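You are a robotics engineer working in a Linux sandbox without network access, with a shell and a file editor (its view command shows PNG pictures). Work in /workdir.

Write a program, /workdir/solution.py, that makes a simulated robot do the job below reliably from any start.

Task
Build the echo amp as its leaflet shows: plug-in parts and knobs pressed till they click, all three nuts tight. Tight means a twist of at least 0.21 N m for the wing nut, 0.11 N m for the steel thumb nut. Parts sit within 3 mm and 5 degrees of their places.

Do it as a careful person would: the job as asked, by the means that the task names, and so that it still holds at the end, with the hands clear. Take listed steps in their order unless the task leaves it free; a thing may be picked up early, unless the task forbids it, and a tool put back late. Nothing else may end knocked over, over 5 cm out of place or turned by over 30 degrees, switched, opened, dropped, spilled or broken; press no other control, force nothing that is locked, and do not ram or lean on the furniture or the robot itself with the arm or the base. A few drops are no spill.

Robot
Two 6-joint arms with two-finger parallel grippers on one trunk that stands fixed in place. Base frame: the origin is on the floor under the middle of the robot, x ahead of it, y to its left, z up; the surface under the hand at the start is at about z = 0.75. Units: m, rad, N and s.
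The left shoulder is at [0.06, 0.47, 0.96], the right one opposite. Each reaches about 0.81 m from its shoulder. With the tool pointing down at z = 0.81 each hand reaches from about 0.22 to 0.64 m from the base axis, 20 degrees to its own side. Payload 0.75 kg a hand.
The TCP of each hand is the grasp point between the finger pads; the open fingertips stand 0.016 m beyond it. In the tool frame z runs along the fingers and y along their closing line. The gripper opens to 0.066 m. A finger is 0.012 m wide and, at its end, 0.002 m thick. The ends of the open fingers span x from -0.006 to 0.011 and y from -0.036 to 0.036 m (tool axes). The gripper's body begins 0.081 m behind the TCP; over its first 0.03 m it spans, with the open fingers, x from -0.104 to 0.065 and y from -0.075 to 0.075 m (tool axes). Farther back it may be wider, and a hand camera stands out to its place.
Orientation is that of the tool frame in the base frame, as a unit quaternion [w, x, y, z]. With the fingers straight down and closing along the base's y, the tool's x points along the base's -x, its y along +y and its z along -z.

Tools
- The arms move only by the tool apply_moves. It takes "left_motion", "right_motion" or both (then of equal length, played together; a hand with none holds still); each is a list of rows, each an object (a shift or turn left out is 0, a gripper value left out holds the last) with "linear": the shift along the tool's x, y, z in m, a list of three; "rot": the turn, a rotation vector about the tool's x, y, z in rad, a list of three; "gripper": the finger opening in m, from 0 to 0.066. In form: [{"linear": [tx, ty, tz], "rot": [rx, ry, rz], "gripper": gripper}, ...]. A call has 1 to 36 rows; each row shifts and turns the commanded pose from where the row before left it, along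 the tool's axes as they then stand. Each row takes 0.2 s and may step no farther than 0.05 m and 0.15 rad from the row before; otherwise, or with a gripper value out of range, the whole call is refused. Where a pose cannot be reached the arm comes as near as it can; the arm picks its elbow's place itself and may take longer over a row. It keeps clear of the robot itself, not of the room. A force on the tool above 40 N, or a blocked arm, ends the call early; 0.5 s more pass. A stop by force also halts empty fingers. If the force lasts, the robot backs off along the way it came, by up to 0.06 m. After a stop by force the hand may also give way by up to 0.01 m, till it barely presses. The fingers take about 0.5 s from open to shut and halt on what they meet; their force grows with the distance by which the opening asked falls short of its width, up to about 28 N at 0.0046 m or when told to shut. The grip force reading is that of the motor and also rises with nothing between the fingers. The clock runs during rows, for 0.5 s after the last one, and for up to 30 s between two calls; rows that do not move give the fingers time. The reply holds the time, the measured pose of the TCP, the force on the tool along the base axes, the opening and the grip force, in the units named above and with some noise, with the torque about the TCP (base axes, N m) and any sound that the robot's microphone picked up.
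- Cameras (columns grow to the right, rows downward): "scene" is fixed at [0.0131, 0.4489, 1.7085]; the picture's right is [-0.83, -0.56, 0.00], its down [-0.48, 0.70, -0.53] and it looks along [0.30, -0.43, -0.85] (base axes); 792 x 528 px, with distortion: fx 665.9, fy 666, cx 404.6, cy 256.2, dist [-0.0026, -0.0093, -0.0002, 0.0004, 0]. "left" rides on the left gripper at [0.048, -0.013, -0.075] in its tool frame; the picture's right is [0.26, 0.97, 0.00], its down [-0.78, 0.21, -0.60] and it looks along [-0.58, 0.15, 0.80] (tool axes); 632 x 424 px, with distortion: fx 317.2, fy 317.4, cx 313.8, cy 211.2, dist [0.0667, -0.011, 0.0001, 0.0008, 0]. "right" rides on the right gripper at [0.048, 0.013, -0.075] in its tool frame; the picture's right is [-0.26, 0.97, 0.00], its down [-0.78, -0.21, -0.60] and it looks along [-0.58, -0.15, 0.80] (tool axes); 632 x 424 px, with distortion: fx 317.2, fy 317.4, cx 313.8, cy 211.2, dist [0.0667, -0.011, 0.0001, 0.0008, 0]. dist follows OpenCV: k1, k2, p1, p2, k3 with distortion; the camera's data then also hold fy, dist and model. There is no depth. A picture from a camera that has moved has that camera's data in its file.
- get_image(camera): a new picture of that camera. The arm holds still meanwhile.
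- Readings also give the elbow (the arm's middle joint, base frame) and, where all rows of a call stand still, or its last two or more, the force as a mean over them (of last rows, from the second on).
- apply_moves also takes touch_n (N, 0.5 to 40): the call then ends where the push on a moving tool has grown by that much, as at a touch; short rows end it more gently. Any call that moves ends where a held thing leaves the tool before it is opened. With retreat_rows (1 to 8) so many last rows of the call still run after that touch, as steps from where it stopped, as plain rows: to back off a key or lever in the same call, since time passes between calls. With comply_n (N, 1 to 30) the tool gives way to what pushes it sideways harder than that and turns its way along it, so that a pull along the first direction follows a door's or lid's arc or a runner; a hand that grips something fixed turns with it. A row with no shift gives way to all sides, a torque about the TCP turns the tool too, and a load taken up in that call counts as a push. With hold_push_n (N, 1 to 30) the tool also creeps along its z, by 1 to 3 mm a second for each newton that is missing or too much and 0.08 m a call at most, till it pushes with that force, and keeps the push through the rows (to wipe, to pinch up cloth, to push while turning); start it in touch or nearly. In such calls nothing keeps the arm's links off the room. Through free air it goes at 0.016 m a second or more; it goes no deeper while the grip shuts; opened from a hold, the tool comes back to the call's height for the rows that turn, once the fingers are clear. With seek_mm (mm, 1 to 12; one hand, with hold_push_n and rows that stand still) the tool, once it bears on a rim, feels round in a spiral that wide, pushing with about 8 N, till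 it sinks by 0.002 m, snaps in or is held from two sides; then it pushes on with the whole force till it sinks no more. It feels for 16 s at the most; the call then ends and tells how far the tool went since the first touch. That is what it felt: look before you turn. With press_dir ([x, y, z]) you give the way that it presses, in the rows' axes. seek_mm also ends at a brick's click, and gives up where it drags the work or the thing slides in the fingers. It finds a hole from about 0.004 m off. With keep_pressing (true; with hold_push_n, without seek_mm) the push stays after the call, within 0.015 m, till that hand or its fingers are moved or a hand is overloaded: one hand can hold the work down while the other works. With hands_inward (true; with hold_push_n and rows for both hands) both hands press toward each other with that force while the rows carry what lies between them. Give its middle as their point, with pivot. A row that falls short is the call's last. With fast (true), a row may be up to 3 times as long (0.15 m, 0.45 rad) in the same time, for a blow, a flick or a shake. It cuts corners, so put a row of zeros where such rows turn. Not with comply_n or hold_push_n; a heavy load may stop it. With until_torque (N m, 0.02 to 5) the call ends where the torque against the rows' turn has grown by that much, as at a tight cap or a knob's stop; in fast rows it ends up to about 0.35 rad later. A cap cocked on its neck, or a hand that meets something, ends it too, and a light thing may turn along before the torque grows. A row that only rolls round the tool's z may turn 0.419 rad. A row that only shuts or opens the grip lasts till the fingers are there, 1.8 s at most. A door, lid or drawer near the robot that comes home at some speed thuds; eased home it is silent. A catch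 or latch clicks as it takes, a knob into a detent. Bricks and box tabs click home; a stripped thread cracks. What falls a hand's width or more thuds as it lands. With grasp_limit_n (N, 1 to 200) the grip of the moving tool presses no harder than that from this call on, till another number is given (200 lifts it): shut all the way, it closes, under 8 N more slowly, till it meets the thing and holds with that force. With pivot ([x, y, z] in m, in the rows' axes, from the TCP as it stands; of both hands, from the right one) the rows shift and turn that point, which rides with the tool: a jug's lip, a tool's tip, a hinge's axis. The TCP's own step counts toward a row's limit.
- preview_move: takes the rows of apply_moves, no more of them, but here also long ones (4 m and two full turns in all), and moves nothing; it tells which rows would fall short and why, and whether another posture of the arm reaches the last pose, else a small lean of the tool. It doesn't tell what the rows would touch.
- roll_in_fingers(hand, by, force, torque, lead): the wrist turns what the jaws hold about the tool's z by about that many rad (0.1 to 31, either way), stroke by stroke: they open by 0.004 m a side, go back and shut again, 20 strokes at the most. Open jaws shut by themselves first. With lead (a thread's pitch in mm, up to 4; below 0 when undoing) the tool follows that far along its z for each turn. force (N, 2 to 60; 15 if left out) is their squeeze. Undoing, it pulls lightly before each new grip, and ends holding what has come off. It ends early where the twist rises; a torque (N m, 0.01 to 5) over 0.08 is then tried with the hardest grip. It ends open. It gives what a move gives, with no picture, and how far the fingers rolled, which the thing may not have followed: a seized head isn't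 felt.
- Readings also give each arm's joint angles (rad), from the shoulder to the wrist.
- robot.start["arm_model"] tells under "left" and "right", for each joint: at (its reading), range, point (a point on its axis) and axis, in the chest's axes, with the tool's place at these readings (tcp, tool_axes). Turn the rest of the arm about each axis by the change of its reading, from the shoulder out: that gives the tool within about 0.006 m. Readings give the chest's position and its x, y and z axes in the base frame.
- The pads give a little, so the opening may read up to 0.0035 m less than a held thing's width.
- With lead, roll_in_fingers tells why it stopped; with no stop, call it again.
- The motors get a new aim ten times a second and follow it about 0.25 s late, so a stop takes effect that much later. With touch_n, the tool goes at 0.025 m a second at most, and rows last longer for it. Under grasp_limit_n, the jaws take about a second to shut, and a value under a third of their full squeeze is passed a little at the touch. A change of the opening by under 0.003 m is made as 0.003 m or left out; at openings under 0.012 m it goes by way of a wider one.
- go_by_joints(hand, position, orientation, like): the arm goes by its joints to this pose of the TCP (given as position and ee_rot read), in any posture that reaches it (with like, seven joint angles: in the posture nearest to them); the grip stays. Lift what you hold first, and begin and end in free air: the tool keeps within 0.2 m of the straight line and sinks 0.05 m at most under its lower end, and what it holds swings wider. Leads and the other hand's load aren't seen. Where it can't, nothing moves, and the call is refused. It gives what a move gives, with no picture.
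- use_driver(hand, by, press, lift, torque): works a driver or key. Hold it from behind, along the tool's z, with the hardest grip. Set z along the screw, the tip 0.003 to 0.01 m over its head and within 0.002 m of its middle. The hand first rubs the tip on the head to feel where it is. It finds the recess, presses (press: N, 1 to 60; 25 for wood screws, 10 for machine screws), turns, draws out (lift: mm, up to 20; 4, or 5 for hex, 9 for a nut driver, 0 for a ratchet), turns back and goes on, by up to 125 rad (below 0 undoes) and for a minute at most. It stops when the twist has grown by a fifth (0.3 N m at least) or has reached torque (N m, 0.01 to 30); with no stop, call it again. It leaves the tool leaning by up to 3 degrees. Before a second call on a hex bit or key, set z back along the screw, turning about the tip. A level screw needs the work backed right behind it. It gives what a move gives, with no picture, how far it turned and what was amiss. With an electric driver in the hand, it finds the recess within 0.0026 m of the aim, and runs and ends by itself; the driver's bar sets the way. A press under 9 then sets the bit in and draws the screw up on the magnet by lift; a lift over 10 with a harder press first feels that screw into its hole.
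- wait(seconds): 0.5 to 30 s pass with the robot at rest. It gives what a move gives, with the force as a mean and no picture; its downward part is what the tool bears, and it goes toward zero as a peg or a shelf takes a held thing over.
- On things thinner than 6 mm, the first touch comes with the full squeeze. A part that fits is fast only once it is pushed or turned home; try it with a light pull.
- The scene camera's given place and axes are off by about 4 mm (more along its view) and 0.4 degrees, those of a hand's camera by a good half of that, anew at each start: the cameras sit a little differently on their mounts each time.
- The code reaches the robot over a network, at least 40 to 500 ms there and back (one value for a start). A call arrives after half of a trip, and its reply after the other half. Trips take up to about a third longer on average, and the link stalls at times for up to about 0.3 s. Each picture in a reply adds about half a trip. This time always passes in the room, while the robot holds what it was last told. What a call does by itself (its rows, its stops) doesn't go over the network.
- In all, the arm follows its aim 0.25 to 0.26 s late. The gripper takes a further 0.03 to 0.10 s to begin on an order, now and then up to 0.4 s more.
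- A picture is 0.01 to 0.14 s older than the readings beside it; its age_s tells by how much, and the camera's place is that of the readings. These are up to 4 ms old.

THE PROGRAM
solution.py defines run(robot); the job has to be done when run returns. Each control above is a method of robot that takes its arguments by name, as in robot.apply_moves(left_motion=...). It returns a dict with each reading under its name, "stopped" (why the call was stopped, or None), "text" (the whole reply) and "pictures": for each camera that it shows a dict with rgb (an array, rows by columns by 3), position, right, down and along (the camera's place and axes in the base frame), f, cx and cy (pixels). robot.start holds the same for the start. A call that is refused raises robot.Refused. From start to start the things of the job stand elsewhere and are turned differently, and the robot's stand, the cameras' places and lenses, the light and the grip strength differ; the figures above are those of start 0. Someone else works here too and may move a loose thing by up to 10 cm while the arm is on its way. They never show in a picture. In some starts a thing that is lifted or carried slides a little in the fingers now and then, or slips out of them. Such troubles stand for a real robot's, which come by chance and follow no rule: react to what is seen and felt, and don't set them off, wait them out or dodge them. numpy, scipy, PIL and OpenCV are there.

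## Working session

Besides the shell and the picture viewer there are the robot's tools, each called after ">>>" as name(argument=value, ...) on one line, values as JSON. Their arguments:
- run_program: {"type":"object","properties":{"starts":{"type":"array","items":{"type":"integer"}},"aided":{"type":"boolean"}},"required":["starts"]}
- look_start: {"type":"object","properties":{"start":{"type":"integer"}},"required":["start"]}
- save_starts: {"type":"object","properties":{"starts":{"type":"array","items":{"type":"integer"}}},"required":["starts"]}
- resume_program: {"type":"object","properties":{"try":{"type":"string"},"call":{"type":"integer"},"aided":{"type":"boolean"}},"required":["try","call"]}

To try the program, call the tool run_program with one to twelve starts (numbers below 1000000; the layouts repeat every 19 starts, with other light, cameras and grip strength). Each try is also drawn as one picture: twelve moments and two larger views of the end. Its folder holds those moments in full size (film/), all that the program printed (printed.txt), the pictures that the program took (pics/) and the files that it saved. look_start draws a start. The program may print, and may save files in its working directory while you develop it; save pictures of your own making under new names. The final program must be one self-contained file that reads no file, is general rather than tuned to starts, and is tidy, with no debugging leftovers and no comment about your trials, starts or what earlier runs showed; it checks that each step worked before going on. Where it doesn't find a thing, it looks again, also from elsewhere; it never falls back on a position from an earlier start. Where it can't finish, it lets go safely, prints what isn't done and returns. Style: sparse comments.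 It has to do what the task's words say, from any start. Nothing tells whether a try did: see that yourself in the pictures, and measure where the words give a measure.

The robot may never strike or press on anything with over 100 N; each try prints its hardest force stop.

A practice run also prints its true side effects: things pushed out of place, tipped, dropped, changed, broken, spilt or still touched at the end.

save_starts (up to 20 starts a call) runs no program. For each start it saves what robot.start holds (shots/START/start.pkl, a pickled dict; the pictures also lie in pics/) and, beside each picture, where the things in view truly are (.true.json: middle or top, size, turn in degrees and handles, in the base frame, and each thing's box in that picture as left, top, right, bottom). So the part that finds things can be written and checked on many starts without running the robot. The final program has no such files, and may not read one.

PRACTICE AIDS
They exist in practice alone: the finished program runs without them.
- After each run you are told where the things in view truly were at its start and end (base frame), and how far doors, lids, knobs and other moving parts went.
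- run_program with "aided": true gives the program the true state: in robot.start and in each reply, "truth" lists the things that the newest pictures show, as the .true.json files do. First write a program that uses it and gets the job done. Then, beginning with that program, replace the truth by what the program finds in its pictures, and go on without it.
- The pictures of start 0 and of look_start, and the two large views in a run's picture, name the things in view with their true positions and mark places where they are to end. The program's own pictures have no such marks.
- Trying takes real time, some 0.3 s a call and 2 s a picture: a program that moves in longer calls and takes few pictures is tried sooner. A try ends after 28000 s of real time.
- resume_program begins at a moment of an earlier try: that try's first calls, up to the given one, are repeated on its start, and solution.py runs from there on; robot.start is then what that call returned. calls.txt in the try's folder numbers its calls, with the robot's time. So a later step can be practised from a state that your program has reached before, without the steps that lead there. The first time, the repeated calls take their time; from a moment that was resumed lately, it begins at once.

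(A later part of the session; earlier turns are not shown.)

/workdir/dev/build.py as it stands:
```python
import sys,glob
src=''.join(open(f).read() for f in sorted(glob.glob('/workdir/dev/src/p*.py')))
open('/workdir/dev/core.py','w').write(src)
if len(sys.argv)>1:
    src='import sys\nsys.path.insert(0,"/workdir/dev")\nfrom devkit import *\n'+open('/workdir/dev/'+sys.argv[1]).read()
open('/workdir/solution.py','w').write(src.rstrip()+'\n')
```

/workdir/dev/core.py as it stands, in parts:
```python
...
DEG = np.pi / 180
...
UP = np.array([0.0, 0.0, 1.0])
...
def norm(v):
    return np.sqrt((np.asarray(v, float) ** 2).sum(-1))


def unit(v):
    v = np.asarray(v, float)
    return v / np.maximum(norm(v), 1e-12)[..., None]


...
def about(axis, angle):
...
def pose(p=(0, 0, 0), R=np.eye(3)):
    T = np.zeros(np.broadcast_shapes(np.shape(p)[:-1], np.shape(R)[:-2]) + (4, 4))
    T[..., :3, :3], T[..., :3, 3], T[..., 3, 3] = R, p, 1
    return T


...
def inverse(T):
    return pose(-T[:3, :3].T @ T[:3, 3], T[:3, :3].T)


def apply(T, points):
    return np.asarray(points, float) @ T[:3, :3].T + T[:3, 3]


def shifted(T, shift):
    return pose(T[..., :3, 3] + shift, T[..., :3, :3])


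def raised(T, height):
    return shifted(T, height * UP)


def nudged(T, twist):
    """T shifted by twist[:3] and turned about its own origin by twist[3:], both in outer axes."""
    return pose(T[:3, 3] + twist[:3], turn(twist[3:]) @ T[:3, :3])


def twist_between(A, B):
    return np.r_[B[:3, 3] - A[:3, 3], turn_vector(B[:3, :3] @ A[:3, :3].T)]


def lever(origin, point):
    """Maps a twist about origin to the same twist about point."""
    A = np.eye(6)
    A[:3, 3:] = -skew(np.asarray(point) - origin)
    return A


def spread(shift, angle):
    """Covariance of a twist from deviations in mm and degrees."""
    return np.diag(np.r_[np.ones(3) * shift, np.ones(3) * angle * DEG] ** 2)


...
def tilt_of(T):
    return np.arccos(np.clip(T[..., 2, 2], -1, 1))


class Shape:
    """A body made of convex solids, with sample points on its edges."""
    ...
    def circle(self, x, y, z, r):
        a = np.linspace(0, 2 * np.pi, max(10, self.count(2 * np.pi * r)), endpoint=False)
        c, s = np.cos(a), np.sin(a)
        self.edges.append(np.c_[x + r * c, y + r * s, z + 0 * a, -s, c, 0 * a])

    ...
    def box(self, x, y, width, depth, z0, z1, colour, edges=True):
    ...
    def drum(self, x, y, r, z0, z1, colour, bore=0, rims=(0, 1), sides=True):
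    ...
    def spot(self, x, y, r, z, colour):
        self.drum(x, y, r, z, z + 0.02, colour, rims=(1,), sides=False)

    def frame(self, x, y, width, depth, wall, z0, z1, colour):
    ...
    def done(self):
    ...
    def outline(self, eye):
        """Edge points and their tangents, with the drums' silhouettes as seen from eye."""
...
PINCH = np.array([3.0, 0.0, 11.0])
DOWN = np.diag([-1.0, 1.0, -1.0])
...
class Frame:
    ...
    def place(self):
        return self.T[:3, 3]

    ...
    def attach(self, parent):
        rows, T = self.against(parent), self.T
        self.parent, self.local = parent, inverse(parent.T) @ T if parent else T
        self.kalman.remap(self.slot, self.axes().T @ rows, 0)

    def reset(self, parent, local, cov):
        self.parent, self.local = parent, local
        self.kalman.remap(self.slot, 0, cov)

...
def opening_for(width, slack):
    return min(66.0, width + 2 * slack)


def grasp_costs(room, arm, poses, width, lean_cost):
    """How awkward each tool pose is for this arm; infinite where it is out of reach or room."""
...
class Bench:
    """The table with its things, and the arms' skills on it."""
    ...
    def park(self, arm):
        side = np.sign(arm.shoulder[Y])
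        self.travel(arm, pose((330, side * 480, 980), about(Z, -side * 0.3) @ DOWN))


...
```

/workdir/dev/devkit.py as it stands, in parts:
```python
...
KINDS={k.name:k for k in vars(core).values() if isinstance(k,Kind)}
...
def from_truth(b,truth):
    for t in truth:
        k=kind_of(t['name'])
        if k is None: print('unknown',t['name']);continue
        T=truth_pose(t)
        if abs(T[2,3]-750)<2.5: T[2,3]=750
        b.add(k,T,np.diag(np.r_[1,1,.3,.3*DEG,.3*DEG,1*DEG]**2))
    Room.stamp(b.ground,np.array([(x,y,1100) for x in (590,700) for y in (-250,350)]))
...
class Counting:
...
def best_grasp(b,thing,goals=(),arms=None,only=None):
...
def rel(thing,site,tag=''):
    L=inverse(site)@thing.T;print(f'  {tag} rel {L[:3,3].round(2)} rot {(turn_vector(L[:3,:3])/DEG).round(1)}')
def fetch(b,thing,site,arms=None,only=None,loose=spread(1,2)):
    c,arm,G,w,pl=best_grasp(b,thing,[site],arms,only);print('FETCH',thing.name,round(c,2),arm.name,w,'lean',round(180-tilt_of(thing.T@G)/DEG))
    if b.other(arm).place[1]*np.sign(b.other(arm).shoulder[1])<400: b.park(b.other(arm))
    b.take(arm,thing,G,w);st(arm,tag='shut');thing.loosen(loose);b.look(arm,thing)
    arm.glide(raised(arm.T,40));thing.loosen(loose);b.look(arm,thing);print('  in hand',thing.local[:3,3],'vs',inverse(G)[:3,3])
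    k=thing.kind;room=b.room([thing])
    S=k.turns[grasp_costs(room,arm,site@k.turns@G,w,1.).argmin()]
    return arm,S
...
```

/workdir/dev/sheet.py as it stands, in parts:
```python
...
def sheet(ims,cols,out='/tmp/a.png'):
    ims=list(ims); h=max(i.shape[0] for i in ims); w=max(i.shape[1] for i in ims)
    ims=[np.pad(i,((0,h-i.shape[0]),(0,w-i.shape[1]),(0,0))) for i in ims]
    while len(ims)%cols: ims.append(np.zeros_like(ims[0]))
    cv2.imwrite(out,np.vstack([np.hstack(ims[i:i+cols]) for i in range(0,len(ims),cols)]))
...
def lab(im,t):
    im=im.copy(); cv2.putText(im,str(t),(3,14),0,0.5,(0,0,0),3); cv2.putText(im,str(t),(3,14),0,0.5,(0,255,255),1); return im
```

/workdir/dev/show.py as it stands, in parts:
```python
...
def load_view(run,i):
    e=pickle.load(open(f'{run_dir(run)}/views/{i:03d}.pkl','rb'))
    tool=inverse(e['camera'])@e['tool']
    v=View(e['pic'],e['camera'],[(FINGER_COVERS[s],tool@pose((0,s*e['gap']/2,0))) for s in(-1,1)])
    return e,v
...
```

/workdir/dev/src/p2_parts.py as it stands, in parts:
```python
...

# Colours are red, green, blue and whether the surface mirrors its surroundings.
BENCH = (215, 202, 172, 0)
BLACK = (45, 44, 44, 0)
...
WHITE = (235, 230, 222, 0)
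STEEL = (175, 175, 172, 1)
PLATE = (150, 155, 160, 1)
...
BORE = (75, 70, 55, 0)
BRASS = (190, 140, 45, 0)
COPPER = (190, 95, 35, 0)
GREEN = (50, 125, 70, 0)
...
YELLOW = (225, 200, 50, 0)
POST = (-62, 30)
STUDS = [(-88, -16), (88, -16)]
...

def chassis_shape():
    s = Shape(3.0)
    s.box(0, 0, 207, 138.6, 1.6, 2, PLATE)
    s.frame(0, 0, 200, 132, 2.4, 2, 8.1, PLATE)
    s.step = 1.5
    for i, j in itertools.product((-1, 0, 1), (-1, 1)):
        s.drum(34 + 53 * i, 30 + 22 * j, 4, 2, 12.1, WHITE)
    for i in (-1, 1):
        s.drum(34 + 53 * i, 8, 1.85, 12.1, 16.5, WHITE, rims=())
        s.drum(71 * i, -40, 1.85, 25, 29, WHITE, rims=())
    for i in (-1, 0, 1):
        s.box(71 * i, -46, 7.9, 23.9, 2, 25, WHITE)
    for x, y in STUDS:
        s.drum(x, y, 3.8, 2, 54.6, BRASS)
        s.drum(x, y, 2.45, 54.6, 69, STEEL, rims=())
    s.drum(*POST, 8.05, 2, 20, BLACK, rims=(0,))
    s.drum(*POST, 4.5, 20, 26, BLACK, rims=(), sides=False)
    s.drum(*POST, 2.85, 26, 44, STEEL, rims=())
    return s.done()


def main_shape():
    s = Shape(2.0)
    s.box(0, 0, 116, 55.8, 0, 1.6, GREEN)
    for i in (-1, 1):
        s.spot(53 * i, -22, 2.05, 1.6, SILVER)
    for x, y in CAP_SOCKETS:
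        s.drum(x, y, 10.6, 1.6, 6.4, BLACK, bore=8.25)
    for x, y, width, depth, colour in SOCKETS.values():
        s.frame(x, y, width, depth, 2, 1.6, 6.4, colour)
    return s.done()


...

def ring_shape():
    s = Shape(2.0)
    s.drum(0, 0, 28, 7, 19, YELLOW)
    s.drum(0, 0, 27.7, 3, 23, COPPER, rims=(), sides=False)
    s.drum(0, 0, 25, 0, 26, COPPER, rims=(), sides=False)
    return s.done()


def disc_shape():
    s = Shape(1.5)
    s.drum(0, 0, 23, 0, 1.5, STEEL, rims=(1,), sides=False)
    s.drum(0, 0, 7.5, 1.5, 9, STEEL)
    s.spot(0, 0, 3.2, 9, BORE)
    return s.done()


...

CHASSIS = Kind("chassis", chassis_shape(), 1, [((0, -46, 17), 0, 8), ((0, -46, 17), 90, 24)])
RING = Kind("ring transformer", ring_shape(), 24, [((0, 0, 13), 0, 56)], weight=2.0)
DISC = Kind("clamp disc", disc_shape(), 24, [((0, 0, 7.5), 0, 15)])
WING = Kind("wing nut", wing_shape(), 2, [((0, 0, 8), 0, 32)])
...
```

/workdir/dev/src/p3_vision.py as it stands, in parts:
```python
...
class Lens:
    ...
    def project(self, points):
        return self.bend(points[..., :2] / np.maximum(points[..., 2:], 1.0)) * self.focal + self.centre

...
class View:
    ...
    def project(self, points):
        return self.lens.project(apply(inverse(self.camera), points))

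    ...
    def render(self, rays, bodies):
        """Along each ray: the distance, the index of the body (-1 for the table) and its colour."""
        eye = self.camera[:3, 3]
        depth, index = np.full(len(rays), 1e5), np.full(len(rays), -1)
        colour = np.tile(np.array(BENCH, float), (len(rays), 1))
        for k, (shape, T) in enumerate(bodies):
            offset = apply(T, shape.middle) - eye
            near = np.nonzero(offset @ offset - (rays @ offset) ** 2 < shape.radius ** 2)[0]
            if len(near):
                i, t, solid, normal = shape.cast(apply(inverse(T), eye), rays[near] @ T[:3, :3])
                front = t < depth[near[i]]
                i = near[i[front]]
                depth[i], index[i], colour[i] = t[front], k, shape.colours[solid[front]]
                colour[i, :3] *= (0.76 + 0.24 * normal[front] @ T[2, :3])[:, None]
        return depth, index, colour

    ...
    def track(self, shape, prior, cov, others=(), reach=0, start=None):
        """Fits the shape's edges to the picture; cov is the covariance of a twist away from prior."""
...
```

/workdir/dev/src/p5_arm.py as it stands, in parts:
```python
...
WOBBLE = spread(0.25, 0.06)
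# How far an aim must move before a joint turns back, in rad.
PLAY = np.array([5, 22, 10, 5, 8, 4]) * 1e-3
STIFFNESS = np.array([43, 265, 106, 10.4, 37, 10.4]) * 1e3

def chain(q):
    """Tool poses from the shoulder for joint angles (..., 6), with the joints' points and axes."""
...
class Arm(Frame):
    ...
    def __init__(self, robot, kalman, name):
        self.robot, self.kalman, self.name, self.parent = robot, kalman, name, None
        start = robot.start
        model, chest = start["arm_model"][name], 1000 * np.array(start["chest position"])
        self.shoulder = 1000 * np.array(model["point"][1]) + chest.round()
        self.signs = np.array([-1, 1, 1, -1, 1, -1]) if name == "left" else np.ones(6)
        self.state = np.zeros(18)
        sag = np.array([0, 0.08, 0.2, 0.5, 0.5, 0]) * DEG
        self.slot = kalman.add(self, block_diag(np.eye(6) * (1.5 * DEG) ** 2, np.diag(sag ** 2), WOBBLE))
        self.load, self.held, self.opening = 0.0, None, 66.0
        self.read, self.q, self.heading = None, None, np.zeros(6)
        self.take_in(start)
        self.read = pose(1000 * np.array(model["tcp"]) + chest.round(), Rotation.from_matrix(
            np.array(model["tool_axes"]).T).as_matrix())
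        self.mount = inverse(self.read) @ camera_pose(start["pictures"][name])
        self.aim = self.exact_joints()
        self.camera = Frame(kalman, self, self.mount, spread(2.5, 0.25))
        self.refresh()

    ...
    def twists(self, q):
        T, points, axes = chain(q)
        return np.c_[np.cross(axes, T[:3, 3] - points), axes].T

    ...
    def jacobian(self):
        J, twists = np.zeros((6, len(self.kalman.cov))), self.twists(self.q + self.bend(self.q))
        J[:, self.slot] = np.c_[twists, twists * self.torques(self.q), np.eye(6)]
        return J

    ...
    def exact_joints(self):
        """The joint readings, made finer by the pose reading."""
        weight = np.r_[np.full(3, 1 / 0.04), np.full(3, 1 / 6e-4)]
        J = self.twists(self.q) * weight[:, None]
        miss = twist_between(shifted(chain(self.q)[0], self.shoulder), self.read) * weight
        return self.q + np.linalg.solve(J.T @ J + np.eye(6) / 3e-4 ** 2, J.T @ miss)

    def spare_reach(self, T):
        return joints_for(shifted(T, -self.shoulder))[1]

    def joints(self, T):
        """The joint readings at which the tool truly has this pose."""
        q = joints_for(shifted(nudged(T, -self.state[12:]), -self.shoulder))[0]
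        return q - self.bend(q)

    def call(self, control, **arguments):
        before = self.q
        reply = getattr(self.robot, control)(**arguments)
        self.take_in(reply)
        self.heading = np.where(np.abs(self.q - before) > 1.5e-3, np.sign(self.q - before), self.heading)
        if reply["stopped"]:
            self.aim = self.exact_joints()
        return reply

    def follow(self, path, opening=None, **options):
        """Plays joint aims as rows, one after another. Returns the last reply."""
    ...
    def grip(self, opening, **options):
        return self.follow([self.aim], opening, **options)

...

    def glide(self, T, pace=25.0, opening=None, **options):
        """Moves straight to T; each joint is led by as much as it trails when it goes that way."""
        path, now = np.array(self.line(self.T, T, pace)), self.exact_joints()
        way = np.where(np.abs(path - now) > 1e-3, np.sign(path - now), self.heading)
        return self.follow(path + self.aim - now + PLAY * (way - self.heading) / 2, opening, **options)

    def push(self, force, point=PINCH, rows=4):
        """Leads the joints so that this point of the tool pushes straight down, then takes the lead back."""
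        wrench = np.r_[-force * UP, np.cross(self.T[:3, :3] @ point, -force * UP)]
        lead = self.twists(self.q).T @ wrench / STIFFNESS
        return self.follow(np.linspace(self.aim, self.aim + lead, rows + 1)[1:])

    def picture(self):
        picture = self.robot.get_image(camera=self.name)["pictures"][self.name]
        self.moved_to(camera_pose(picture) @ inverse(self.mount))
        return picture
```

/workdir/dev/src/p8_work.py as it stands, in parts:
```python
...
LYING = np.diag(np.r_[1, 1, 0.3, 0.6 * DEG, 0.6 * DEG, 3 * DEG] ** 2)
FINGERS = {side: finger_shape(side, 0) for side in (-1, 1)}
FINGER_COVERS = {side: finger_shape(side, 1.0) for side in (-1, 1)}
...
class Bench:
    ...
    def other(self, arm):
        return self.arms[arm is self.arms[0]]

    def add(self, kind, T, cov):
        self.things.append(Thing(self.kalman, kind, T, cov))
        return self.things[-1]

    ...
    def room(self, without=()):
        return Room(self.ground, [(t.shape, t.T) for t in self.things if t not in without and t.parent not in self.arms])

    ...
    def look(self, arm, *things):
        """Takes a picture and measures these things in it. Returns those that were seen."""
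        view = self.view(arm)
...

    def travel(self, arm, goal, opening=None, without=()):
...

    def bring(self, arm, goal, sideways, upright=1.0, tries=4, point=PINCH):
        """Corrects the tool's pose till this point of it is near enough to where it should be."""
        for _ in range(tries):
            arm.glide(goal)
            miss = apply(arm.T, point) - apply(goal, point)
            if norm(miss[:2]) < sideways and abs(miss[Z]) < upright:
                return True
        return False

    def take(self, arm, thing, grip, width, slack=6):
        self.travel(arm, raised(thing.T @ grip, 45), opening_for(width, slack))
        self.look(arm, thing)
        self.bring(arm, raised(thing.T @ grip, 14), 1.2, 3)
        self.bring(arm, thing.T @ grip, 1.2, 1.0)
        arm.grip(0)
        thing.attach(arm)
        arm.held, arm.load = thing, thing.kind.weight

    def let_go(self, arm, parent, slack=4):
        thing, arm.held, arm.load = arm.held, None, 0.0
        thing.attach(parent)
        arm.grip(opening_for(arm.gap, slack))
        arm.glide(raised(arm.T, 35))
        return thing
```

View /tmp/a.png

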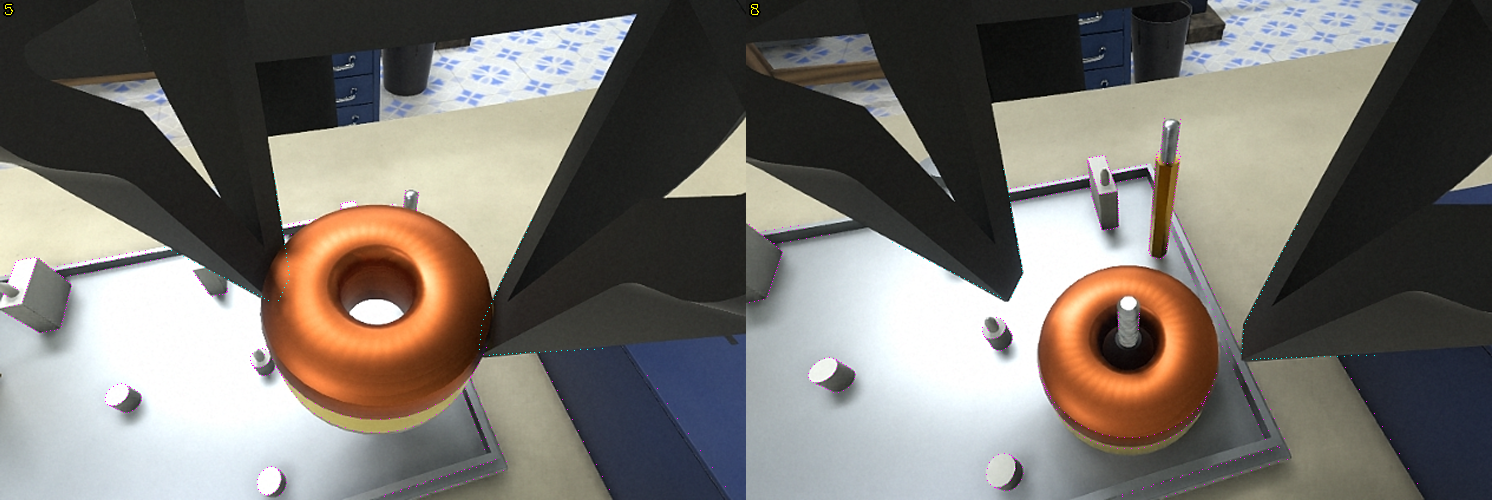

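```bash
cd /workdir; grep -n "def refine" -A45 dev/devmodels.py; cat runs/012_start0/calls.txt | sed -n 60,72p | cut -c1-150
```

```text
96:def refine(make,obs,iters=3,sig=1.0,fixed=()):
97-    """obs: list of [view,T,cov]; joint fit of the parameters used by make()"""
98-    for it in range(iters):
99-        USED.clear();counts=[];oc=Shape.count
100-        def rec(self,l): c=oc(self,l);counts.append(c);return c
101-        Shape.count=rec;s0=make();names=[n for n in USED if n not in fixed];alts=[]
102-        for n in names:
103-            q=iter(counts);Shape.count=lambda self,l:next(q);PAR[n]+=.05;alts.append(make());PAR[n]-=.05
104-        Shape.count=oc
105-        H=np.eye(len(names))/sig**2;g=np.array([(INIT[n]-PAR[n]) for n in names])/sig**2*.3;rs=[]
106-        for o in obs:
107-            v,T,cov=o[:3];f=v.track(s0,T,cov,o[3] if len(o)>3 else ());o[1]=T=f.T
108-            if f.count<25: continue
109-            keep,tg,nr,w,m=f.debug;eye=apply(inverse(T),v.camera[:3,3])
110-            P0=apply(T,s0.outline(eye)[0][keep]);u0=v.project(P0);r=((tg-u0)*nr).sum(1)
111-            A=np.stack([((v.project(apply(T,a.outline(eye)[0][keep]))-u0)*nr).sum(1)/.05 for a in alts],1)
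112-            B=np.einsum('nc,ncj->nj',nr,v.jacobian(P0,T[:3,3]))
113-            BB=np.linalg.inv(B.T@(B*w[:,None])+np.linalg.inv(cov));AB=A.T@(B*w[:,None])
114-            H+=A.T@(A*w[:,None])-AB@BB@AB.T;g+=A.T@(w*r)-AB@BB@(B.T@(w*r));rs.append((f.share,r[m].std()))
115-        d=np.linalg.solve(H,g)
116-        for n,x in zip(names,d): PAR[n]+=float(x)
117-        print('n',len(rs),'share,rms',np.mean(rs,0).round(3),'max step',np.abs(d).max().round(2))
118-    sd=np.sqrt(np.diag(np.linalg.inv(H)))
119-    print(' '.join(f'{n}={PAR[n]:.2f}'+('?' if x>.3 else '') for n,x in zip(names,sd)))
120-    json.dump(PAR,open('/workdir/dev/par.json','w'))
121-def cap():
122-    s=Shape(1.2);s.drum(0,0,V('k_r',8),0,26,NAVY);s.drum(0,0,V('k_tr',7),26,26.02,SILVER,rims=(1,),sides=False);return s.done()
123-def relay():
124-    s=Shape(1.2);s.box(0,0,V('r_w',15.5),V('r_d',19),0,V('r_h',17),ORANGE);return s.done()
125-def tnut():
126-    s=Shape(1.2);s.drum(0,0,V('n_r',7),0,V('n_h',10),STEEL,bore=V('n_b',2.8));return s.done()
127-def disc():
128-    s=Shape(1.5);s.drum(0,0,V('d_r',23),0,V('d_t',1.5),STEEL,rims=(1,),sides=False);s.drum(0,0,V('d_hr',7.5),V('d_t',1.5),V('d_h',9),STEEL,bore=V('d_b',3.2));return s.done()
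129-def wing():
130-    s=Shape(1.2);s.drum(0,0,V('w_r',6.5),0,V('w_h',9),STEEL,bore=V('w_b',3.2))
131-    for i in(-1,1): s.box(i*V('w_x',11),0,V('w_l',10),V('w_t',2.4),V('w_z0',3),V('w_z1',13),STEEL)
132-    return s.done()
133-def knob():
134-    s=Shape(1.2);s.drum(0,0,V('o_r',9.5),0,V('o_h1',14),BLACK);s.drum(0,0,8.6,14,15.9,BLACK,rims=(),sides=False);s.drum(0,0,V('o_tr',7.3),15.9,16,SILVER,rims=(1,),sides=False);return s.done()
135-def ring():
136-    s=Shape(2.0);r=V('g_r',28);b=V('g_b',9.5)
137-    s.drum(0,0,r,V('g_z0',7),V('g_z1',19),YELLOW,bore=0)
138-    s.drum(0,0,r-.3,3,V('g_z0',7),COPPER,rims=());s.drum(0,0,r-.3,V('g_z1',19),23,COPPER,rims=())
139-    s.drum(0,0,r-3,0,26,COPPER,rims=(),sides=False)
140-    return s.done()
141-def module(c=RED,chip=SILVER):
60 84.1 s apply_moves
61 84.9 s apply_moves
62 85.8 s apply_moves
63 89.7 s apply_moves
64 89.9 s get_image
65 91.8 s apply_moves
66 92.9 s apply_moves
67 93.0 s get_image
68 95.7 s apply_moves
69 95.9 s get_image
70 97.0 s apply_moves
71 97.9 s apply_moves
72 98.7 s apply_moves
```

```bash
cd /workdir; python3 - <<'E'
import re
p='dev/src/p5_arm.py';s=open(p).read()
s=s.replace('''# How far an aim must move before a joint turns back, in rad.
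PLAY = np.array([5, 22, 10, 5, 8, 4]) * 1e-3
''','''HOP = 22.0
# How far a joint must turn to be sure of breaking loose.
STICKING = np.array([10, 30, 20, 20, 20, 20]) * 1e-3
''')
s=s.replace("self.read, self.q, self.heading = None, None, np.zeros(6)","self.read, self.q, self.lead = None, None, np.zeros(6)")
s=s.replace('''        before = self.q
        reply''','''        reply''').replace('''        self.heading = np.where(np.abs(self.q - before) > 1.5e-3, np.sign(self.q - before), self.heading)
''','')
a=s.index('    def glide(');b=s.index('    def push(')
s=s[:a]+'''    def go(self, q):
        """One smooth move of the joints to these aims."""
        T = shifted(chain(q)[0], self.shoulder)
        x, y, z, w = Rotation.from_matrix(T[:3, :3]).as_quat()
        self.aim = q
        return self.call("go_by_joints", hand=self.name, position=(T[:3, 3] / 1000).tolist(),
                         orientation=[w, x, y, z], like=np.insert(q * self.signs, 2, 0).tolist())

    def run_up(self, T, point, swing):
        """Joint offsets for a start above T, turned a little about the point so that every joint must move."""
        q, about_point = self.joints(T), lever(apply(T, point), T[:3, 3])
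        ahead = unit((T[:3, 3] - self.shoulder) * (1, 1, 0))
        axes = np.array([ahead, np.cross(UP, ahead), UP])
        options = [self.joints(nudged(T, about_point @ np.r_[HOP * UP, swing * np.array(s) @ axes])) - q
                   for s in itertools.product((1, -1), (0, 0.6, -0.6), (0, 1, -1))]
        return max(options, key=lambda d: np.minimum(np.abs(d) / STICKING, 1).sum() - norm(d))

    def land(self, T, run_up, learn=1.0):
        """Comes down to T. The joints trail alike each time, so each landing corrects the next."""
        q = self.joints(T)
        self.go(q + self.lead + run_up)
        self.go(q + self.lead)
        self.lead = self.lead + learn * (q - self.exact_joints())

'''+s[b:]
open(p,'w').write(s)
E
cat > dev/e5.py <<'E'
def run(robot):
    robot=Counting(robot);b=Bench(robot);L,a=b.arms
    b.park(L);rng=np.random.default_rng(1);out={}
    for i in range(8):
        r=rng.uniform(430,585);an=rng.uniform(.5,1.05);T=pose((60+r*np.cos(an),-470+r*np.sin(an),rng.uniform(850,870)),about(Z,rng.uniform(-1.5,2.5))@DOWN@about(Y,rng.uniform(-.2,.2)))
        if a.spare_reach(raised(T,45))<10: continue
        rad=unit((T[:3,3]-a.shoulder)*(1,1,0));B=np.array([rad,np.cross(UP,rad),UP])
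        for swing in (0,.03,.05):
            a.follow([a.joints(shifted(T,(-30,rng.normal()*40,60)))]);a.follow([a.joints(raised(T,45))]);a.lead*=0
            ru=a.run_up(T,PINCH,swing);E=[]
            for k,h in enumerate((12,4,4,4,-1,-1)):
                G=shifted(T,(*(rng.normal(size=2)*.5),h));a.land(G,ru,(1,1,.7,.5,.5,.5)[k]);E.append(np.r_[B@(apply(a.T,PINCH)-apply(G,PINCH)),twist_between(G,a.T)[3:]/DEG])
            out.setdefault(swing,[]).append(E)
            if i<3: print(swing,(ru*1e3).round(0),(a.lead*1e3).round(0))
    for s,E in out.items(): print(s,len(E));print(np.sqrt((np.array(E)**2).mean(0)))
E
python3 dev/build.py e5.py
```

```text
(no output)
```

>>> run_program(starts=[0])

```text
start 0: the program ran to its end; ended at 297 s after 295 calls; force stops 0; side effects: none; picture: runs/016_start0/film.png
truly, at the start (base frame, m): amplifier chassis middle [0.466, -0.03, 0.786], turned -88.0 degrees; ring transformer middle [0.346, 0.15, 0.763], turned -51.0 degrees; clamp disc middle [0.307, -0.032, 0.754], turned -39.0 degrees; main board middle [0.513, -0.228, 0.764], turned -90.0 degrees; tone board middle [0.512, -0.314, 0.772], turned 0.0 degrees; amplifier hood middle [0.488, 0.214, 0.795], turned 89.0 degrees; wing nut middle [0.394, 0.392, 0.757], turned -120.0 degrees; capacitor middle [0.454, -0.504, 0.758], turned 93.0 degrees; capacitor middle [0.373, -0.202, 0.758], turned 28.0 degrees; heat sink middle [0.578, -0.266, 0.757], turned -21.0 degrees; relay middle [0.313, -0.348, 0.758], turned 6.0 degrees; blue player module middle [0.311, -0.207, 0.769], turned -108.0 degrees; red radio module middle [0.297, -0.25, 0.769], turned -108.0 degrees; flat fuse middle [0.597, -0.384, 0.753], turned 28.0 degrees; steel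 thumb nut middle [0.325, -0.513, 0.755], turned -107.0 degrees; steel thumb nut middle [0.387, -0.346, 0.755], turned -18.0 degrees
truly, at the end (base frame, m): amplifier chassis middle [0.466, -0.03, 0.786], turned -88.0 degrees; ring transformer middle [0.346, 0.15, 0.763], turned -51.0 degrees; clamp disc middle [0.307, -0.032, 0.754], turned -39.0 degrees; main board middle [0.513, -0.228, 0.764], turned -90.0 degrees; tone board middle [0.512, -0.314, 0.772], turned 0.0 degrees; amplifier hood middle [0.488, 0.214, 0.795], turned 89.0 degrees; wing nut middle [0.394, 0.392, 0.757], turned -120.0 degrees; capacitor middle [0.373, -0.202, 0.758], turned 28.0 degrees; heat sink middle [0.578, -0.266, 0.757], turned -21.0 degrees; relay middle [0.313, -0.348, 0.758], turned 6.0 degrees; blue player module middle [0.311, -0.207, 0.769], turned -108.0 degrees; red radio module middle [0.297, -0.25, 0.769], turned -108.0 degrees; flat fuse middle [0.597, -0.384, 0.753], turned 28.0 degrees; steel thumb nut middle [0.325, -0.513, 0.755], turned -107.0 degrees; steel thumb nut middle [0.387, -0.346, 0.755], turned -18.0 degrees; amplifier knob middle [0.514, 0.354, 0.758], turned -56.0 degrees
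0 [  0. -28. -28.  -2.  56.   5.] [ -0.  -9.   7.   2. -10.   0.]
0.03 [ 13. -30. -25. -35.  52.  58.] [-2. -7.  2.  4. -6. -1.]
0.05 [ 21. -29. -27. -55.  53.  43.] [-2. -6.  1.  7. -4. -4.]
0 [  0. -26. -31.  -3.  57.   8.] [ 1. -5. -0. -0. -3.  0.]
0.03 [ 13. -31. -25. -34.  49.  59.] [-2. -5. -1.  3. -2. -3.]
0.05 [ 21. -33. -23. -56.  45.  94.] [-1. -8.  5.  3. -7. -1.]
0 [  0. -34. -24.   7.  58. -13.] [ 2. -4. -1. -7. -3.  6.]
0.03 [-14. -36. -24.  45.  53. -43.] [ 4. -3.  0. -8. -4.  6.]
0.05 [ 23. -30. -26. -54.  67.  36.] [-2. -5.  1.  3. -5. -4.]
0 7
[[1.12 0.85 2.48 0.47 0.35 0.19]
 [0.29 0.62 0.2  0.12 0.12 0.19]
 [0.47 0.37 0.45 0.08 0.09 0.06]
 [0.37 0.59 0.67 0.1  0.13 0.15]
 [0.21 0.3  0.35 0.12 0.1  0.18]
 [0.22 0.64 0.37 0.07 0.06 0.19]]
0.03 7
[[1.09 0.68 2.28 0.41 0.45 0.11]
 [0.32 0.41 0.4  0.18 0.13 0.24]
 [0.53 0.4  0.94 0.23 0.2  0.27]
 [0.62 0.43 1.04 0.19 0.18 0.09]
 [0.36 0.3  0.62 0.16 0.13 0.11]
 [0.34 0.19 0.52 0.11 0.14 0.14]]
0.05 7
[[1.26 0.36 2.61 0.48 0.39 0.13]
 [0.46 0.56 0.55 0.15 0.17 0.2 ]
 [0.56 0.51 1.31 0.11 0.16 0.19]
 [0.47 0.17 0.75 0.11 0.17 0.17]
 [0.31 0.52 0.49 0.23 0.1  0.12]
 [0.31 0.25 0.21 0.08 0.12 0.1 ]]
```

```bash
cd /workdir
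python3 - <<'E'
p='dev/src/p5_arm.py';s=open(p).read()
s=s.replace('''# How far a joint must turn to be sure of breaking loose.
STICKING = np.array([10, 30, 20, 20, 20, 20]) * 1e-3
''','')
a=s.index('    def run_up(');b=s.index('    def push(')
s=s[:a]+'''    def reach(self, T):
        return self.go(self.joints(T) + self.lead)

    def land(self, T, learn=0.8):
        """Comes down to T. The joints trail alike each time, so each landing corrects the next."""
        self.reach(raised(T, HOP))
        self.reach(T)
        self.lead = self.lead + learn * (self.joints(T) - self.exact_joints())

'''+s[b:]
open(p,'w').write(s)
p='dev/src/p3_vision.py';s=open(p).read()
s=s.replace('''                colour[i, :3] *= (0.76 + 0.24 * normal[front] @ T[2, :3])[:, None]
''','''                colour[i, :3] *= np.where(colour[i, 3] < 0, 0.9, 0.76 + 0.24 * normal[front] @ T[2, :3])[:, None]
''')
open(p,'w').write(s)
p='dev/src/p2_parts.py';s=open(p).read()
s=s.replace("# Colours are red, green, blue and whether the surface mirrors its surroundings.","# Colours are red, green, blue and the finish: 1 mirrors its surroundings, -1 is rounded and shows no creases.")
s=s.replace("COPPER = (190, 95, 35, 0)","COPPER = (190, 95, 35, -1)")
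a=s.index('def ring_shape');b=s.index('def disc_shape')
s=s[:a]+'''def ring_shape():
    s = Shape(2.0)
    s.drum(0, 0, 28, 7, 15, YELLOW)
    s.drum(0, 0, 27.3, 5.5, 20.5, COPPER, rims=(), sides=False)
    s.drum(0, 0, 25.4, 2.6, 23.4, COPPER, rims=(1,), sides=False)
    s.drum(0, 0, 21, 0, 26, COPPER, rims=(), sides=False)
    return s.done()


'''+s[b:]
open(p,'w').write(s)
E
cat > dev/refine.py <<'E'
"""refine(kind, func name, literals, [(run,view,index)]) : fits numeric literals of a shape function"""
import sys;sys.path.insert(0,'/workdir/dev')
from show import *
import re,inspect
def variant(src,name,lits,vals):
    m=dict(zip(lits,vals))
    s=re.sub(r'(?<![\w.])\d+\.?\d*(?![\w.])',lambda x:repr(float(m[x.group()])) if x.group() in m else x.group(),src)
    g=dict(vars(core));exec(s,g);return g[name]
def gather(name,items,cov=spread(1.5,2)):
    obs=[]
    for it in items:
        run,i=it[:2];j=it[2] if len(it)>2 else 0
        e,v=load_view(run,i);k=[n for n,t in enumerate(e['things']) if t[0]==name][j]
        obs.append([v,e['things'][k][1],cov,[(KINDS[n].shape,T) for m,(n,T,_) in enumerate(e['things']) if m!=k],e['things'][k][1]])
    return obs
def refine(fn,lits,obs,iters=4,sig=1.,args=(),reach=0,src=None):
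    src=src or inspect.getsource(getattr(core,fn));lits=lits.split();init=np.array([float(l) for l in lits]);p=init.copy();oc=Shape.count
    for it in range(iters):
        counts=[]
        def rec(self,l): c=oc(self,l);counts.append(c);return c
        Shape.count=rec;s0=variant(src,fn,lits,p)(*args);alts=[]
        for k in range(len(p)):
            q=iter(counts);Shape.count=lambda self,l:next(q);alts.append(variant(src,fn,lits,p+.05*np.eye(len(p))[k])(*args))
        Shape.count=oc;H=np.eye(len(p))/sig**2;g=(init-p)/sig**2*.3;rs=[]
        for o in obs:
            v,T,cov,others,T0=o;f=v.track(s0,T0,cov,others,reach if it==0 else 0,T);o[1]=T=f.T;rs.append(f.share)
            if f.count<20 or not lits: continue
            keep,tg,nr,w,m=f.debug;eye=apply(inverse(T),v.camera[:3,3])
            P0=apply(T,s0.outline(eye)[0][keep]);u0=v.project(P0);r=((tg-u0)*nr).sum(1)
            A=np.stack([((v.project(apply(T,a.outline(eye)[0][keep]))-u0)*nr).sum(1)/.05 for a in alts],1)
            B=np.einsum('nc,ncj->nj',nr,v.jacobian(P0,T[:3,3]));Ci=np.linalg.inv(cov);away=twist_between(T0,T)
            BB=np.linalg.inv(B.T@(B*w[:,None])+Ci);AB=A.T@(B*w[:,None])
            H+=A.T@(A*w[:,None])-AB@BB@AB.T;g+=A.T@(w*r)-AB@BB@(B.T@(w*r)-Ci@away)
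        if lits: p+=np.linalg.solve(H,g)
    print(fn,'share',np.round(rs,2));sd=np.sqrt(np.diag(np.linalg.inv(H)))
    print(' '.join(f'{l}->{x:.2f}'+('?' if d>.3 else '') for l,x,d in zip(lits,p,sd)))
    return variant(src,fn,lits,p)(*args)
def draw(obs,s,r=70,k=3.5,cols=3,dots=True):
    ims=[]
    for v,T,cov,others,T0 in obs:
        im=cv2.resize(np.clip(v.image,0,255).astype(np.uint8)[:,:,::-1],None,fx=k,fy=k,interpolation=cv2.INTER_CUBIC).copy()
        f=v.track(s,T,spread(.01,.01),others)
        if dots and hasattr(f,'debug'):
            keep,tg,nr,w,m=f.debug
            for p,ok in zip(v.project(apply(T,s.outline(apply(inverse(T),v.camera[:3,3]))[0][keep])),m): cv2.circle(im,tuple(((p+.5)*k-.5).round().astype(int)),1,(0,255,0) if ok else (255,0,255),-1)
        u=v.project(apply(T,s.middle)).astype(int);x0=np.clip(u[0]-r,0,v.lens.size[0]-2*r);y0=np.clip(u[1]-r,0,v.lens.size[1]-2*r)
        ims.append(lab(im[int(y0*k):int((y0+2*r)*k),int(x0*k):int((x0+2*r)*k)][::-1,::-1],f'{f.share:.2f}/{f.count} {twist_between(T0,T)[:3].round(1)}'))
    sheet(ims,cols)
E
python3 dev/build.py; cat > /tmp/t.py <<'E'
import sys;sys.path.insert(0,'/workdir/dev')
from refine import *
o=gather('ring transformer',[(12,i) for i in range(2,9)],spread(1,.7));s=refine('ring_shape','7 15 25.4',o,6,2,reach=10)
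o2=gather('clamp disc',[(12,i) for i in range(9,15)],spread(2,1));s2=refine('disc_shape','7.5 3.2 9',o2,5,reach=16)
draw([o[0],o[2],o[6]],s);a=cv2.imread('/tmp/a.png');draw([o2[0],o2[1],o2[3]],s2);cv2.imwrite('/tmp/a.png',np.vstack([a,cv2.imread('/tmp/a.png')]))
E
python3 /tmp/t.py
```

```text
ring_shape share [0.55 0.58 0.61 0.7  0.7  0.74 0.77]
7->5.92 15->19.12? 25.4->26.95
disc_shape share [0.98 0.98 0.97 0.97 0.96 0.52]
7.5->8.04 3.2->3.45 9->8.17
```

View /tmp/a.png

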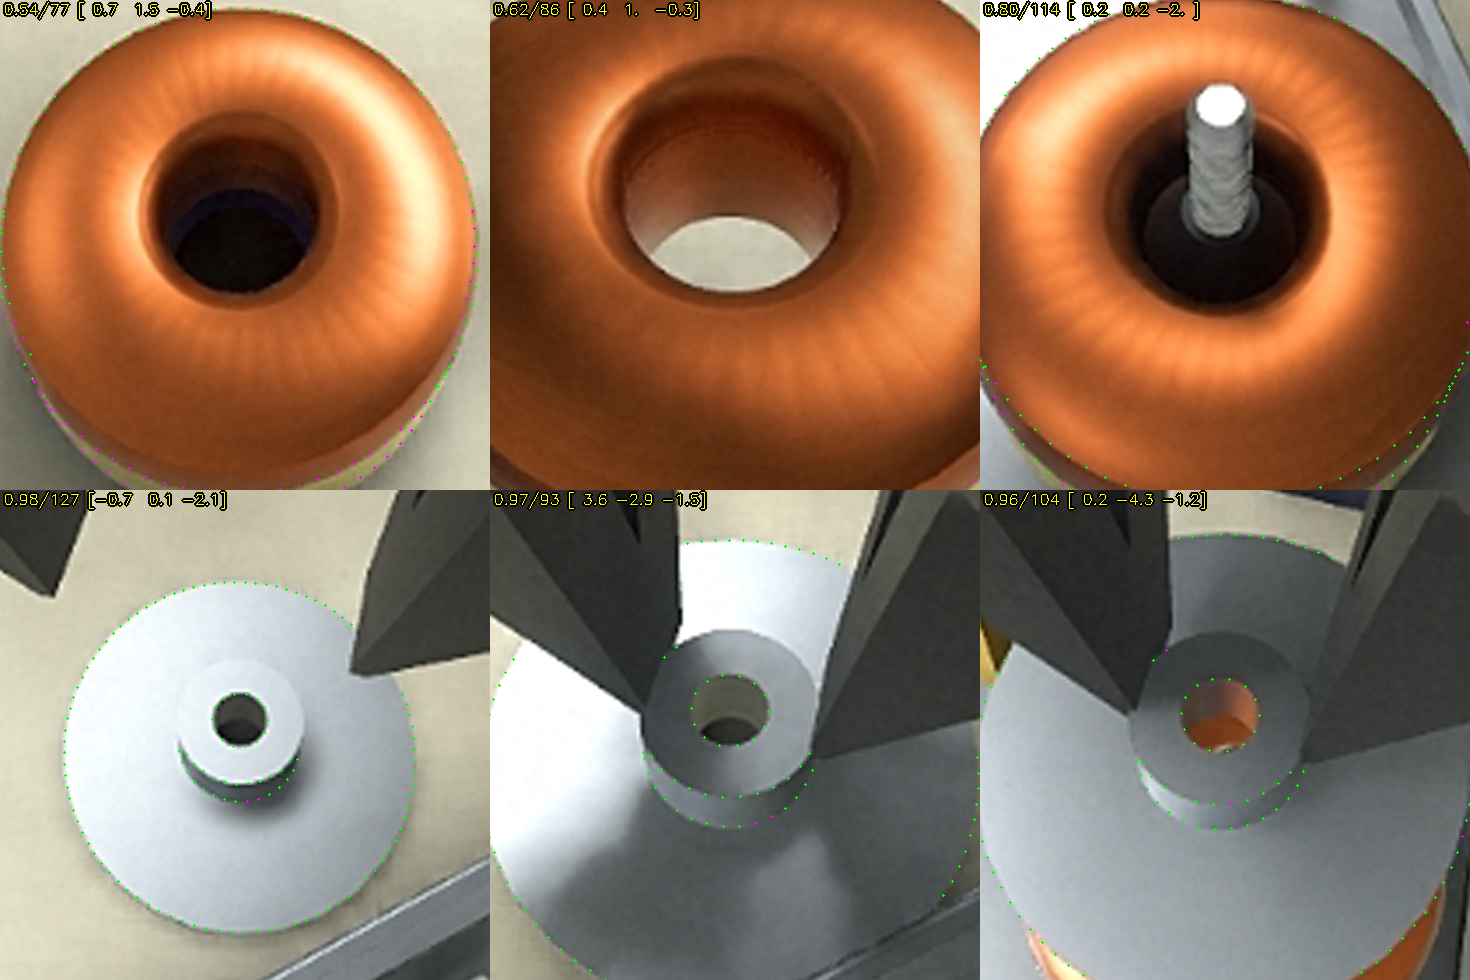

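```bash
cd /workdir; python3 - <<'E'
p='dev/src/p2_parts.py';s=open(p).read()
a=s.index('def chassis_shape');b=s.index('def main_shape')
s=s[:a]+'''def chassis_shape():
    s = Shape(3.0)
    s.box(0, 0, 207, 138.6, 6.6, 7, PLATE)
    s.frame(0, 0, 200, 132, 2.4, 7, 13.1, PLATE)
    s.step = 1.5
    for i, j in itertools.product((-1, 0, 1), (-1, 1)):
        s.drum(34 + 53 * i, 30 + 22 * j, 4, 7, 17.1, WHITE)
    for i in (-1, 1):
        s.drum(34 + 53 * i, 8, 1.85, 17.1, 21.5, WHITE, rims=())
        s.drum(71 * i, -40, 1.85, 30, 34, WHITE, rims=())
    for i in (-1, 0, 1):
        s.box(71 * i, -46, 7.9, 23.9, 7, 30, WHITE)
    for x, y in STUDS:
        s.drum(x, y, 3.8, 7, 59.6, BRASS)
        s.drum(x, y, 2.45, 59.6, 72, STEEL, rims=())
    s.drum(*POST, 8.05, 7, 25, BLACK, rims=(0,))
    s.drum(*POST, 4.5, 25, 31, BLACK, rims=(), sides=False)
    s.drum(*POST, 2.85, 31, 49, STEEL, rims=())
    return s.done()


'''+s[b:]
s=s.replace("((0, -46, 17), 0, 8), ((0, -46, 17), 90, 24)","((0, -46, 22), 0, 8), ((0, -46, 22), 90, 24)")
s=s.replace('''    s.drum(0, 0, 23, 0, 1.5, STEEL, rims=(1,), sides=False)
    s.drum(0, 0, 7.5, 1.5, 9, STEEL)
    s.spot(0, 0, 3.2, 9, BORE)''','''    s.drum(0, 0, 23, 0, 2, STEEL, rims=(1,), sides=False)
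    s.drum(0, 0, 8, 2, 8.7, STEEL)
    s.spot(0, 0, 3.45, 8.7, BORE)''').replace("[((0, 0, 7.5), 0, 15)]","[((0, 0, 7.8), 0, 16)]")
s=s.replace("s.drum(0, 0, 28, 7, 15, YELLOW)","s.drum(0, 0, 28, 6, 14, YELLOW)").replace("s.drum(0, 0, 27.3, 5.5, 20.5,","s.drum(0, 0, 27.9, 6.1, 20,").replace("25.4, 2.6, 23.4","26.3, 2.6, 23.4")
open(p,'w').write(s)

p='dev/src/p5_arm.py';s=open(p).read()
a=s.index('    def push(');b=s.index('    def picture(')
s=s[:a]+'''    def lean_on(self, force, point):
        """Leads the joints so that the tool, where it stands, bears on this point with this force."""
        wrench = np.r_[force, np.cross(point - self.place, force)]
        return self.twists(self.q).T @ wrench / STIFFNESS

    def rise(self, height):
        T = self.T
        for part in np.linspace(0, height, int(height / 36) + 2)[1:]:
            self.go(self.joints(raised(T, part)) + self.lead * (1, 0, 0, 1, 0, 1))

'''+s[b:]
open(p,'w').write(s)

p='dev/src/p8_work.py';s=open(p).read()
a=s.index('\n    def bring(')
s=s[:a]+'''    def take(self, arm, thing, grip, width, slack=6):
        def goal():
            return thing.T @ grip

        self.travel(arm, raised(goal(), 42), opening_for(width, slack))
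        self.look(arm, thing)
        arm.land(raised(goal(), 14), 1.0)
        self.look(arm, thing)
        for _ in range(4):
            arm.land(goal())
            miss = apply(arm.T, PINCH) - apply(goal(), PINCH)
            if norm(miss[:2]) < 1.0 and abs(miss[Z]) < 0.8:
                break
        off = twist_between(np.eye(4), inverse(arm.T) @ goal())
        arm.grip(0)
        thing.reset(arm, nudged(np.eye(4), off * (1, 0, 1, 0, 1, 0)) @ inverse(grip), IN_HAND)
        arm.held, arm.load = thing, thing.kind.weight

    def let_go(self, arm, parent, slack=4):
        thing, arm.held, arm.load = arm.held, None, 0.0
        thing.attach(parent)
        arm.grip(opening_for(arm.gap, slack))
        arm.rise(35)
        return thing


'''
s=s.replace("FINGERS = {","IN_HAND = spread((1.5, 0.6, 1.0), (1, 2, 1.5))\nFINGERS = {",1)
open(p,'w').write(s)

p='dev/devkit.py';s=open(p).read()
s=s.replace("    if abs(T[2,3]-750)<2.5: T[2,3]=750\n","    if abs(T[2,3]-750)<2.5 and t['tilt']<45 or k is CHASSIS: T[2,3]=750\n")
s=s.replace("b.add(k,T,np.diag(np.r_[1,1,.3,.3*DEG,.3*DEG,1*DEG]**2))","b.add(k,T,np.diag(np.r_[1,1,2 if k is CHASSIS else .3,.3*DEG,.3*DEG,1*DEG]**2))")
a=s.index('def fetch(')
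s=s[:a]+'''def fetch(b,thing,site,arms=None,only=None):
    c,arm,G,w,pl=best_grasp(b,thing,[site],arms,only);print('FETCH',thing.name,round(c,2),arm.name,w,'lean',round(180-tilt_of(thing.T@G)/DEG))
    if b.other(arm).place[1]*np.sign(b.other(arm).shoulder[1])<400: b.park(b.other(arm))
    b.take(arm,thing,G,w);arm.rise(30);b.look(arm,thing);print('  gap',arm.gap,'in hand',thing.local[:3,3],'vs',inverse(G)[:3,3])
    k=thing.kind;room=b.room([thing])
    S=k.turns[grasp_costs(room,arm,site@k.turns@G,w,1.).argmin()]
    return arm,S
def setdown(b,arm,T):
    thing=arm.held;goal=lambda h:raised(T@inverse(thing.local),h)
    b.travel(arm,goal(30));arm.land(goal(10),1);arm.land(goal(-.7),0);rel(thing,T,'down')
    b.let_go(arm,None);thing.reset(None,T,spread((2,2,.5),(.3,.3,4)));b.look(arm,thing);rel(thing,T,'set')
def lower(b,arm,base,local,entry,past=4,tries=4):
    thing=arm.held;goal=lambda h:raised(base.T@local@inverse(thing.local),h)
    b.travel(arm,goal(entry+35));b.look(arm,base,thing)
    arm.land(goal(entry+11),1);b.look(arm,base,thing)
    for i in range(tries):
        arm.land(goal(entry+3));b.look(arm,base,thing);rel(thing,base.T@local,'over')
        arm.land(goal(entry-past),0);rel(thing,base.T@local,'down')
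        if (inverse(base.T@local)@thing.T)[2,3]<entry-past+1.2: return True
        b.look(arm,base,thing);rel(thing,base.T@local,'stuck')
def press(b,arm,site,forces,tag=''):
    q=arm.aim.copy();thing=arm.held;p=thing.place if thing else apply(arm.T,PINCH)
    for f in forces:
        arm.go(q+arm.lean_on(-f*UP,p));print('  F',f,arm.force,end='')
        if thing: rel(thing,site)
        else: print(apply(inverse(site),apply(arm.T,PINCH)))
    arm.go(q)
def sink_to(b,arm,base,local,h):
    thing=arm.held;arm.reach(raised(base.T@local@inverse(thing.local),h));rel(thing,base.T@local,f'sunk {h}')
'''
open(p,'w').write(s)
E
cat dev/e1.py
```

```text
def run(robot):
    robot=Counting(robot);b=Bench(robot);L,R=b.arms
    from_truth(b,json.load(open('/workdir/shots/0/pics/000_scene.true.json'))['things'])
    for a in b.arms: b.measure_fingers(a,robot.start['pictures'][a.name]);print(a.name,(a.camera.local-a.mount)[:3,3])
    ch=b.all_of(CHASSIS)[0];big=lambda:[t for k in(CHASSIS,HOOD,MAIN,TONE) for t in b.all_of(k)]
    b.park(R)
    for a,views in((L,[((330,40,930),-30,30),((400,120,900),-90,20),((330,200,900),20,15)]),(R,[((330,-80,930),30,20),((400,-160,900),90,20),((360,-250,900),-20,15)])):
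        for (p,yaw,g) in views:
            b.travel(a,pose(p,about(Z,yaw*DEG)@DOWN),g);st(a)
            b.look(a,*big());b.measure_fingers(a)
        print(a.name,(a.camera.local-a.mount)[:3,3],a.state[:6]/DEG)
        if a is L: b.park(L)
    save(b,'cal')
    c,arm,G,w,_=best_grasp(b,ch,[shifted(ch.T,(-50,0,0))],[R]);print(c,arm.name,w)
    b.travel(arm,raised(ch.T@G,45),w+20);b.look(arm,ch)
    for h in(10,0,0): arm.glide(raised(ch.T@G,h));st(arm,raised(ch.T@G,h))
    b.look(arm,ch)
    arm.grip(0);st(arm);b.look(arm,ch);ch.attach(arm)
    goal=shifted(arm.T,(-50,0,0))
    arm.glide(goal,5);st(arm,goal);ch.loosen(spread(1,1));b.look(arm,ch)
    goal=shifted(arm.T,(50,20,0))
    arm.glide(goal,5);st(arm,goal);ch.loosen(spread(1,1));b.look(arm,ch)
    for h in(10,10,10):
        goal=raised(arm.T,h);arm.glide(goal,5);st(arm,goal);ch.loosen(spread(1,2));b.look(arm,ch);print(ch.place,tilt_of(ch.T)/DEG)
    arm.glide(raised(arm.T,-30),5);st(arm);arm.grip(w+20);ch.attach(None);arm.glide(raised(arm.T,60));ch.loosen(spread(1,2));b.look(arm,ch);print(ch.place,yaw_of(ch.T)/DEG)
```

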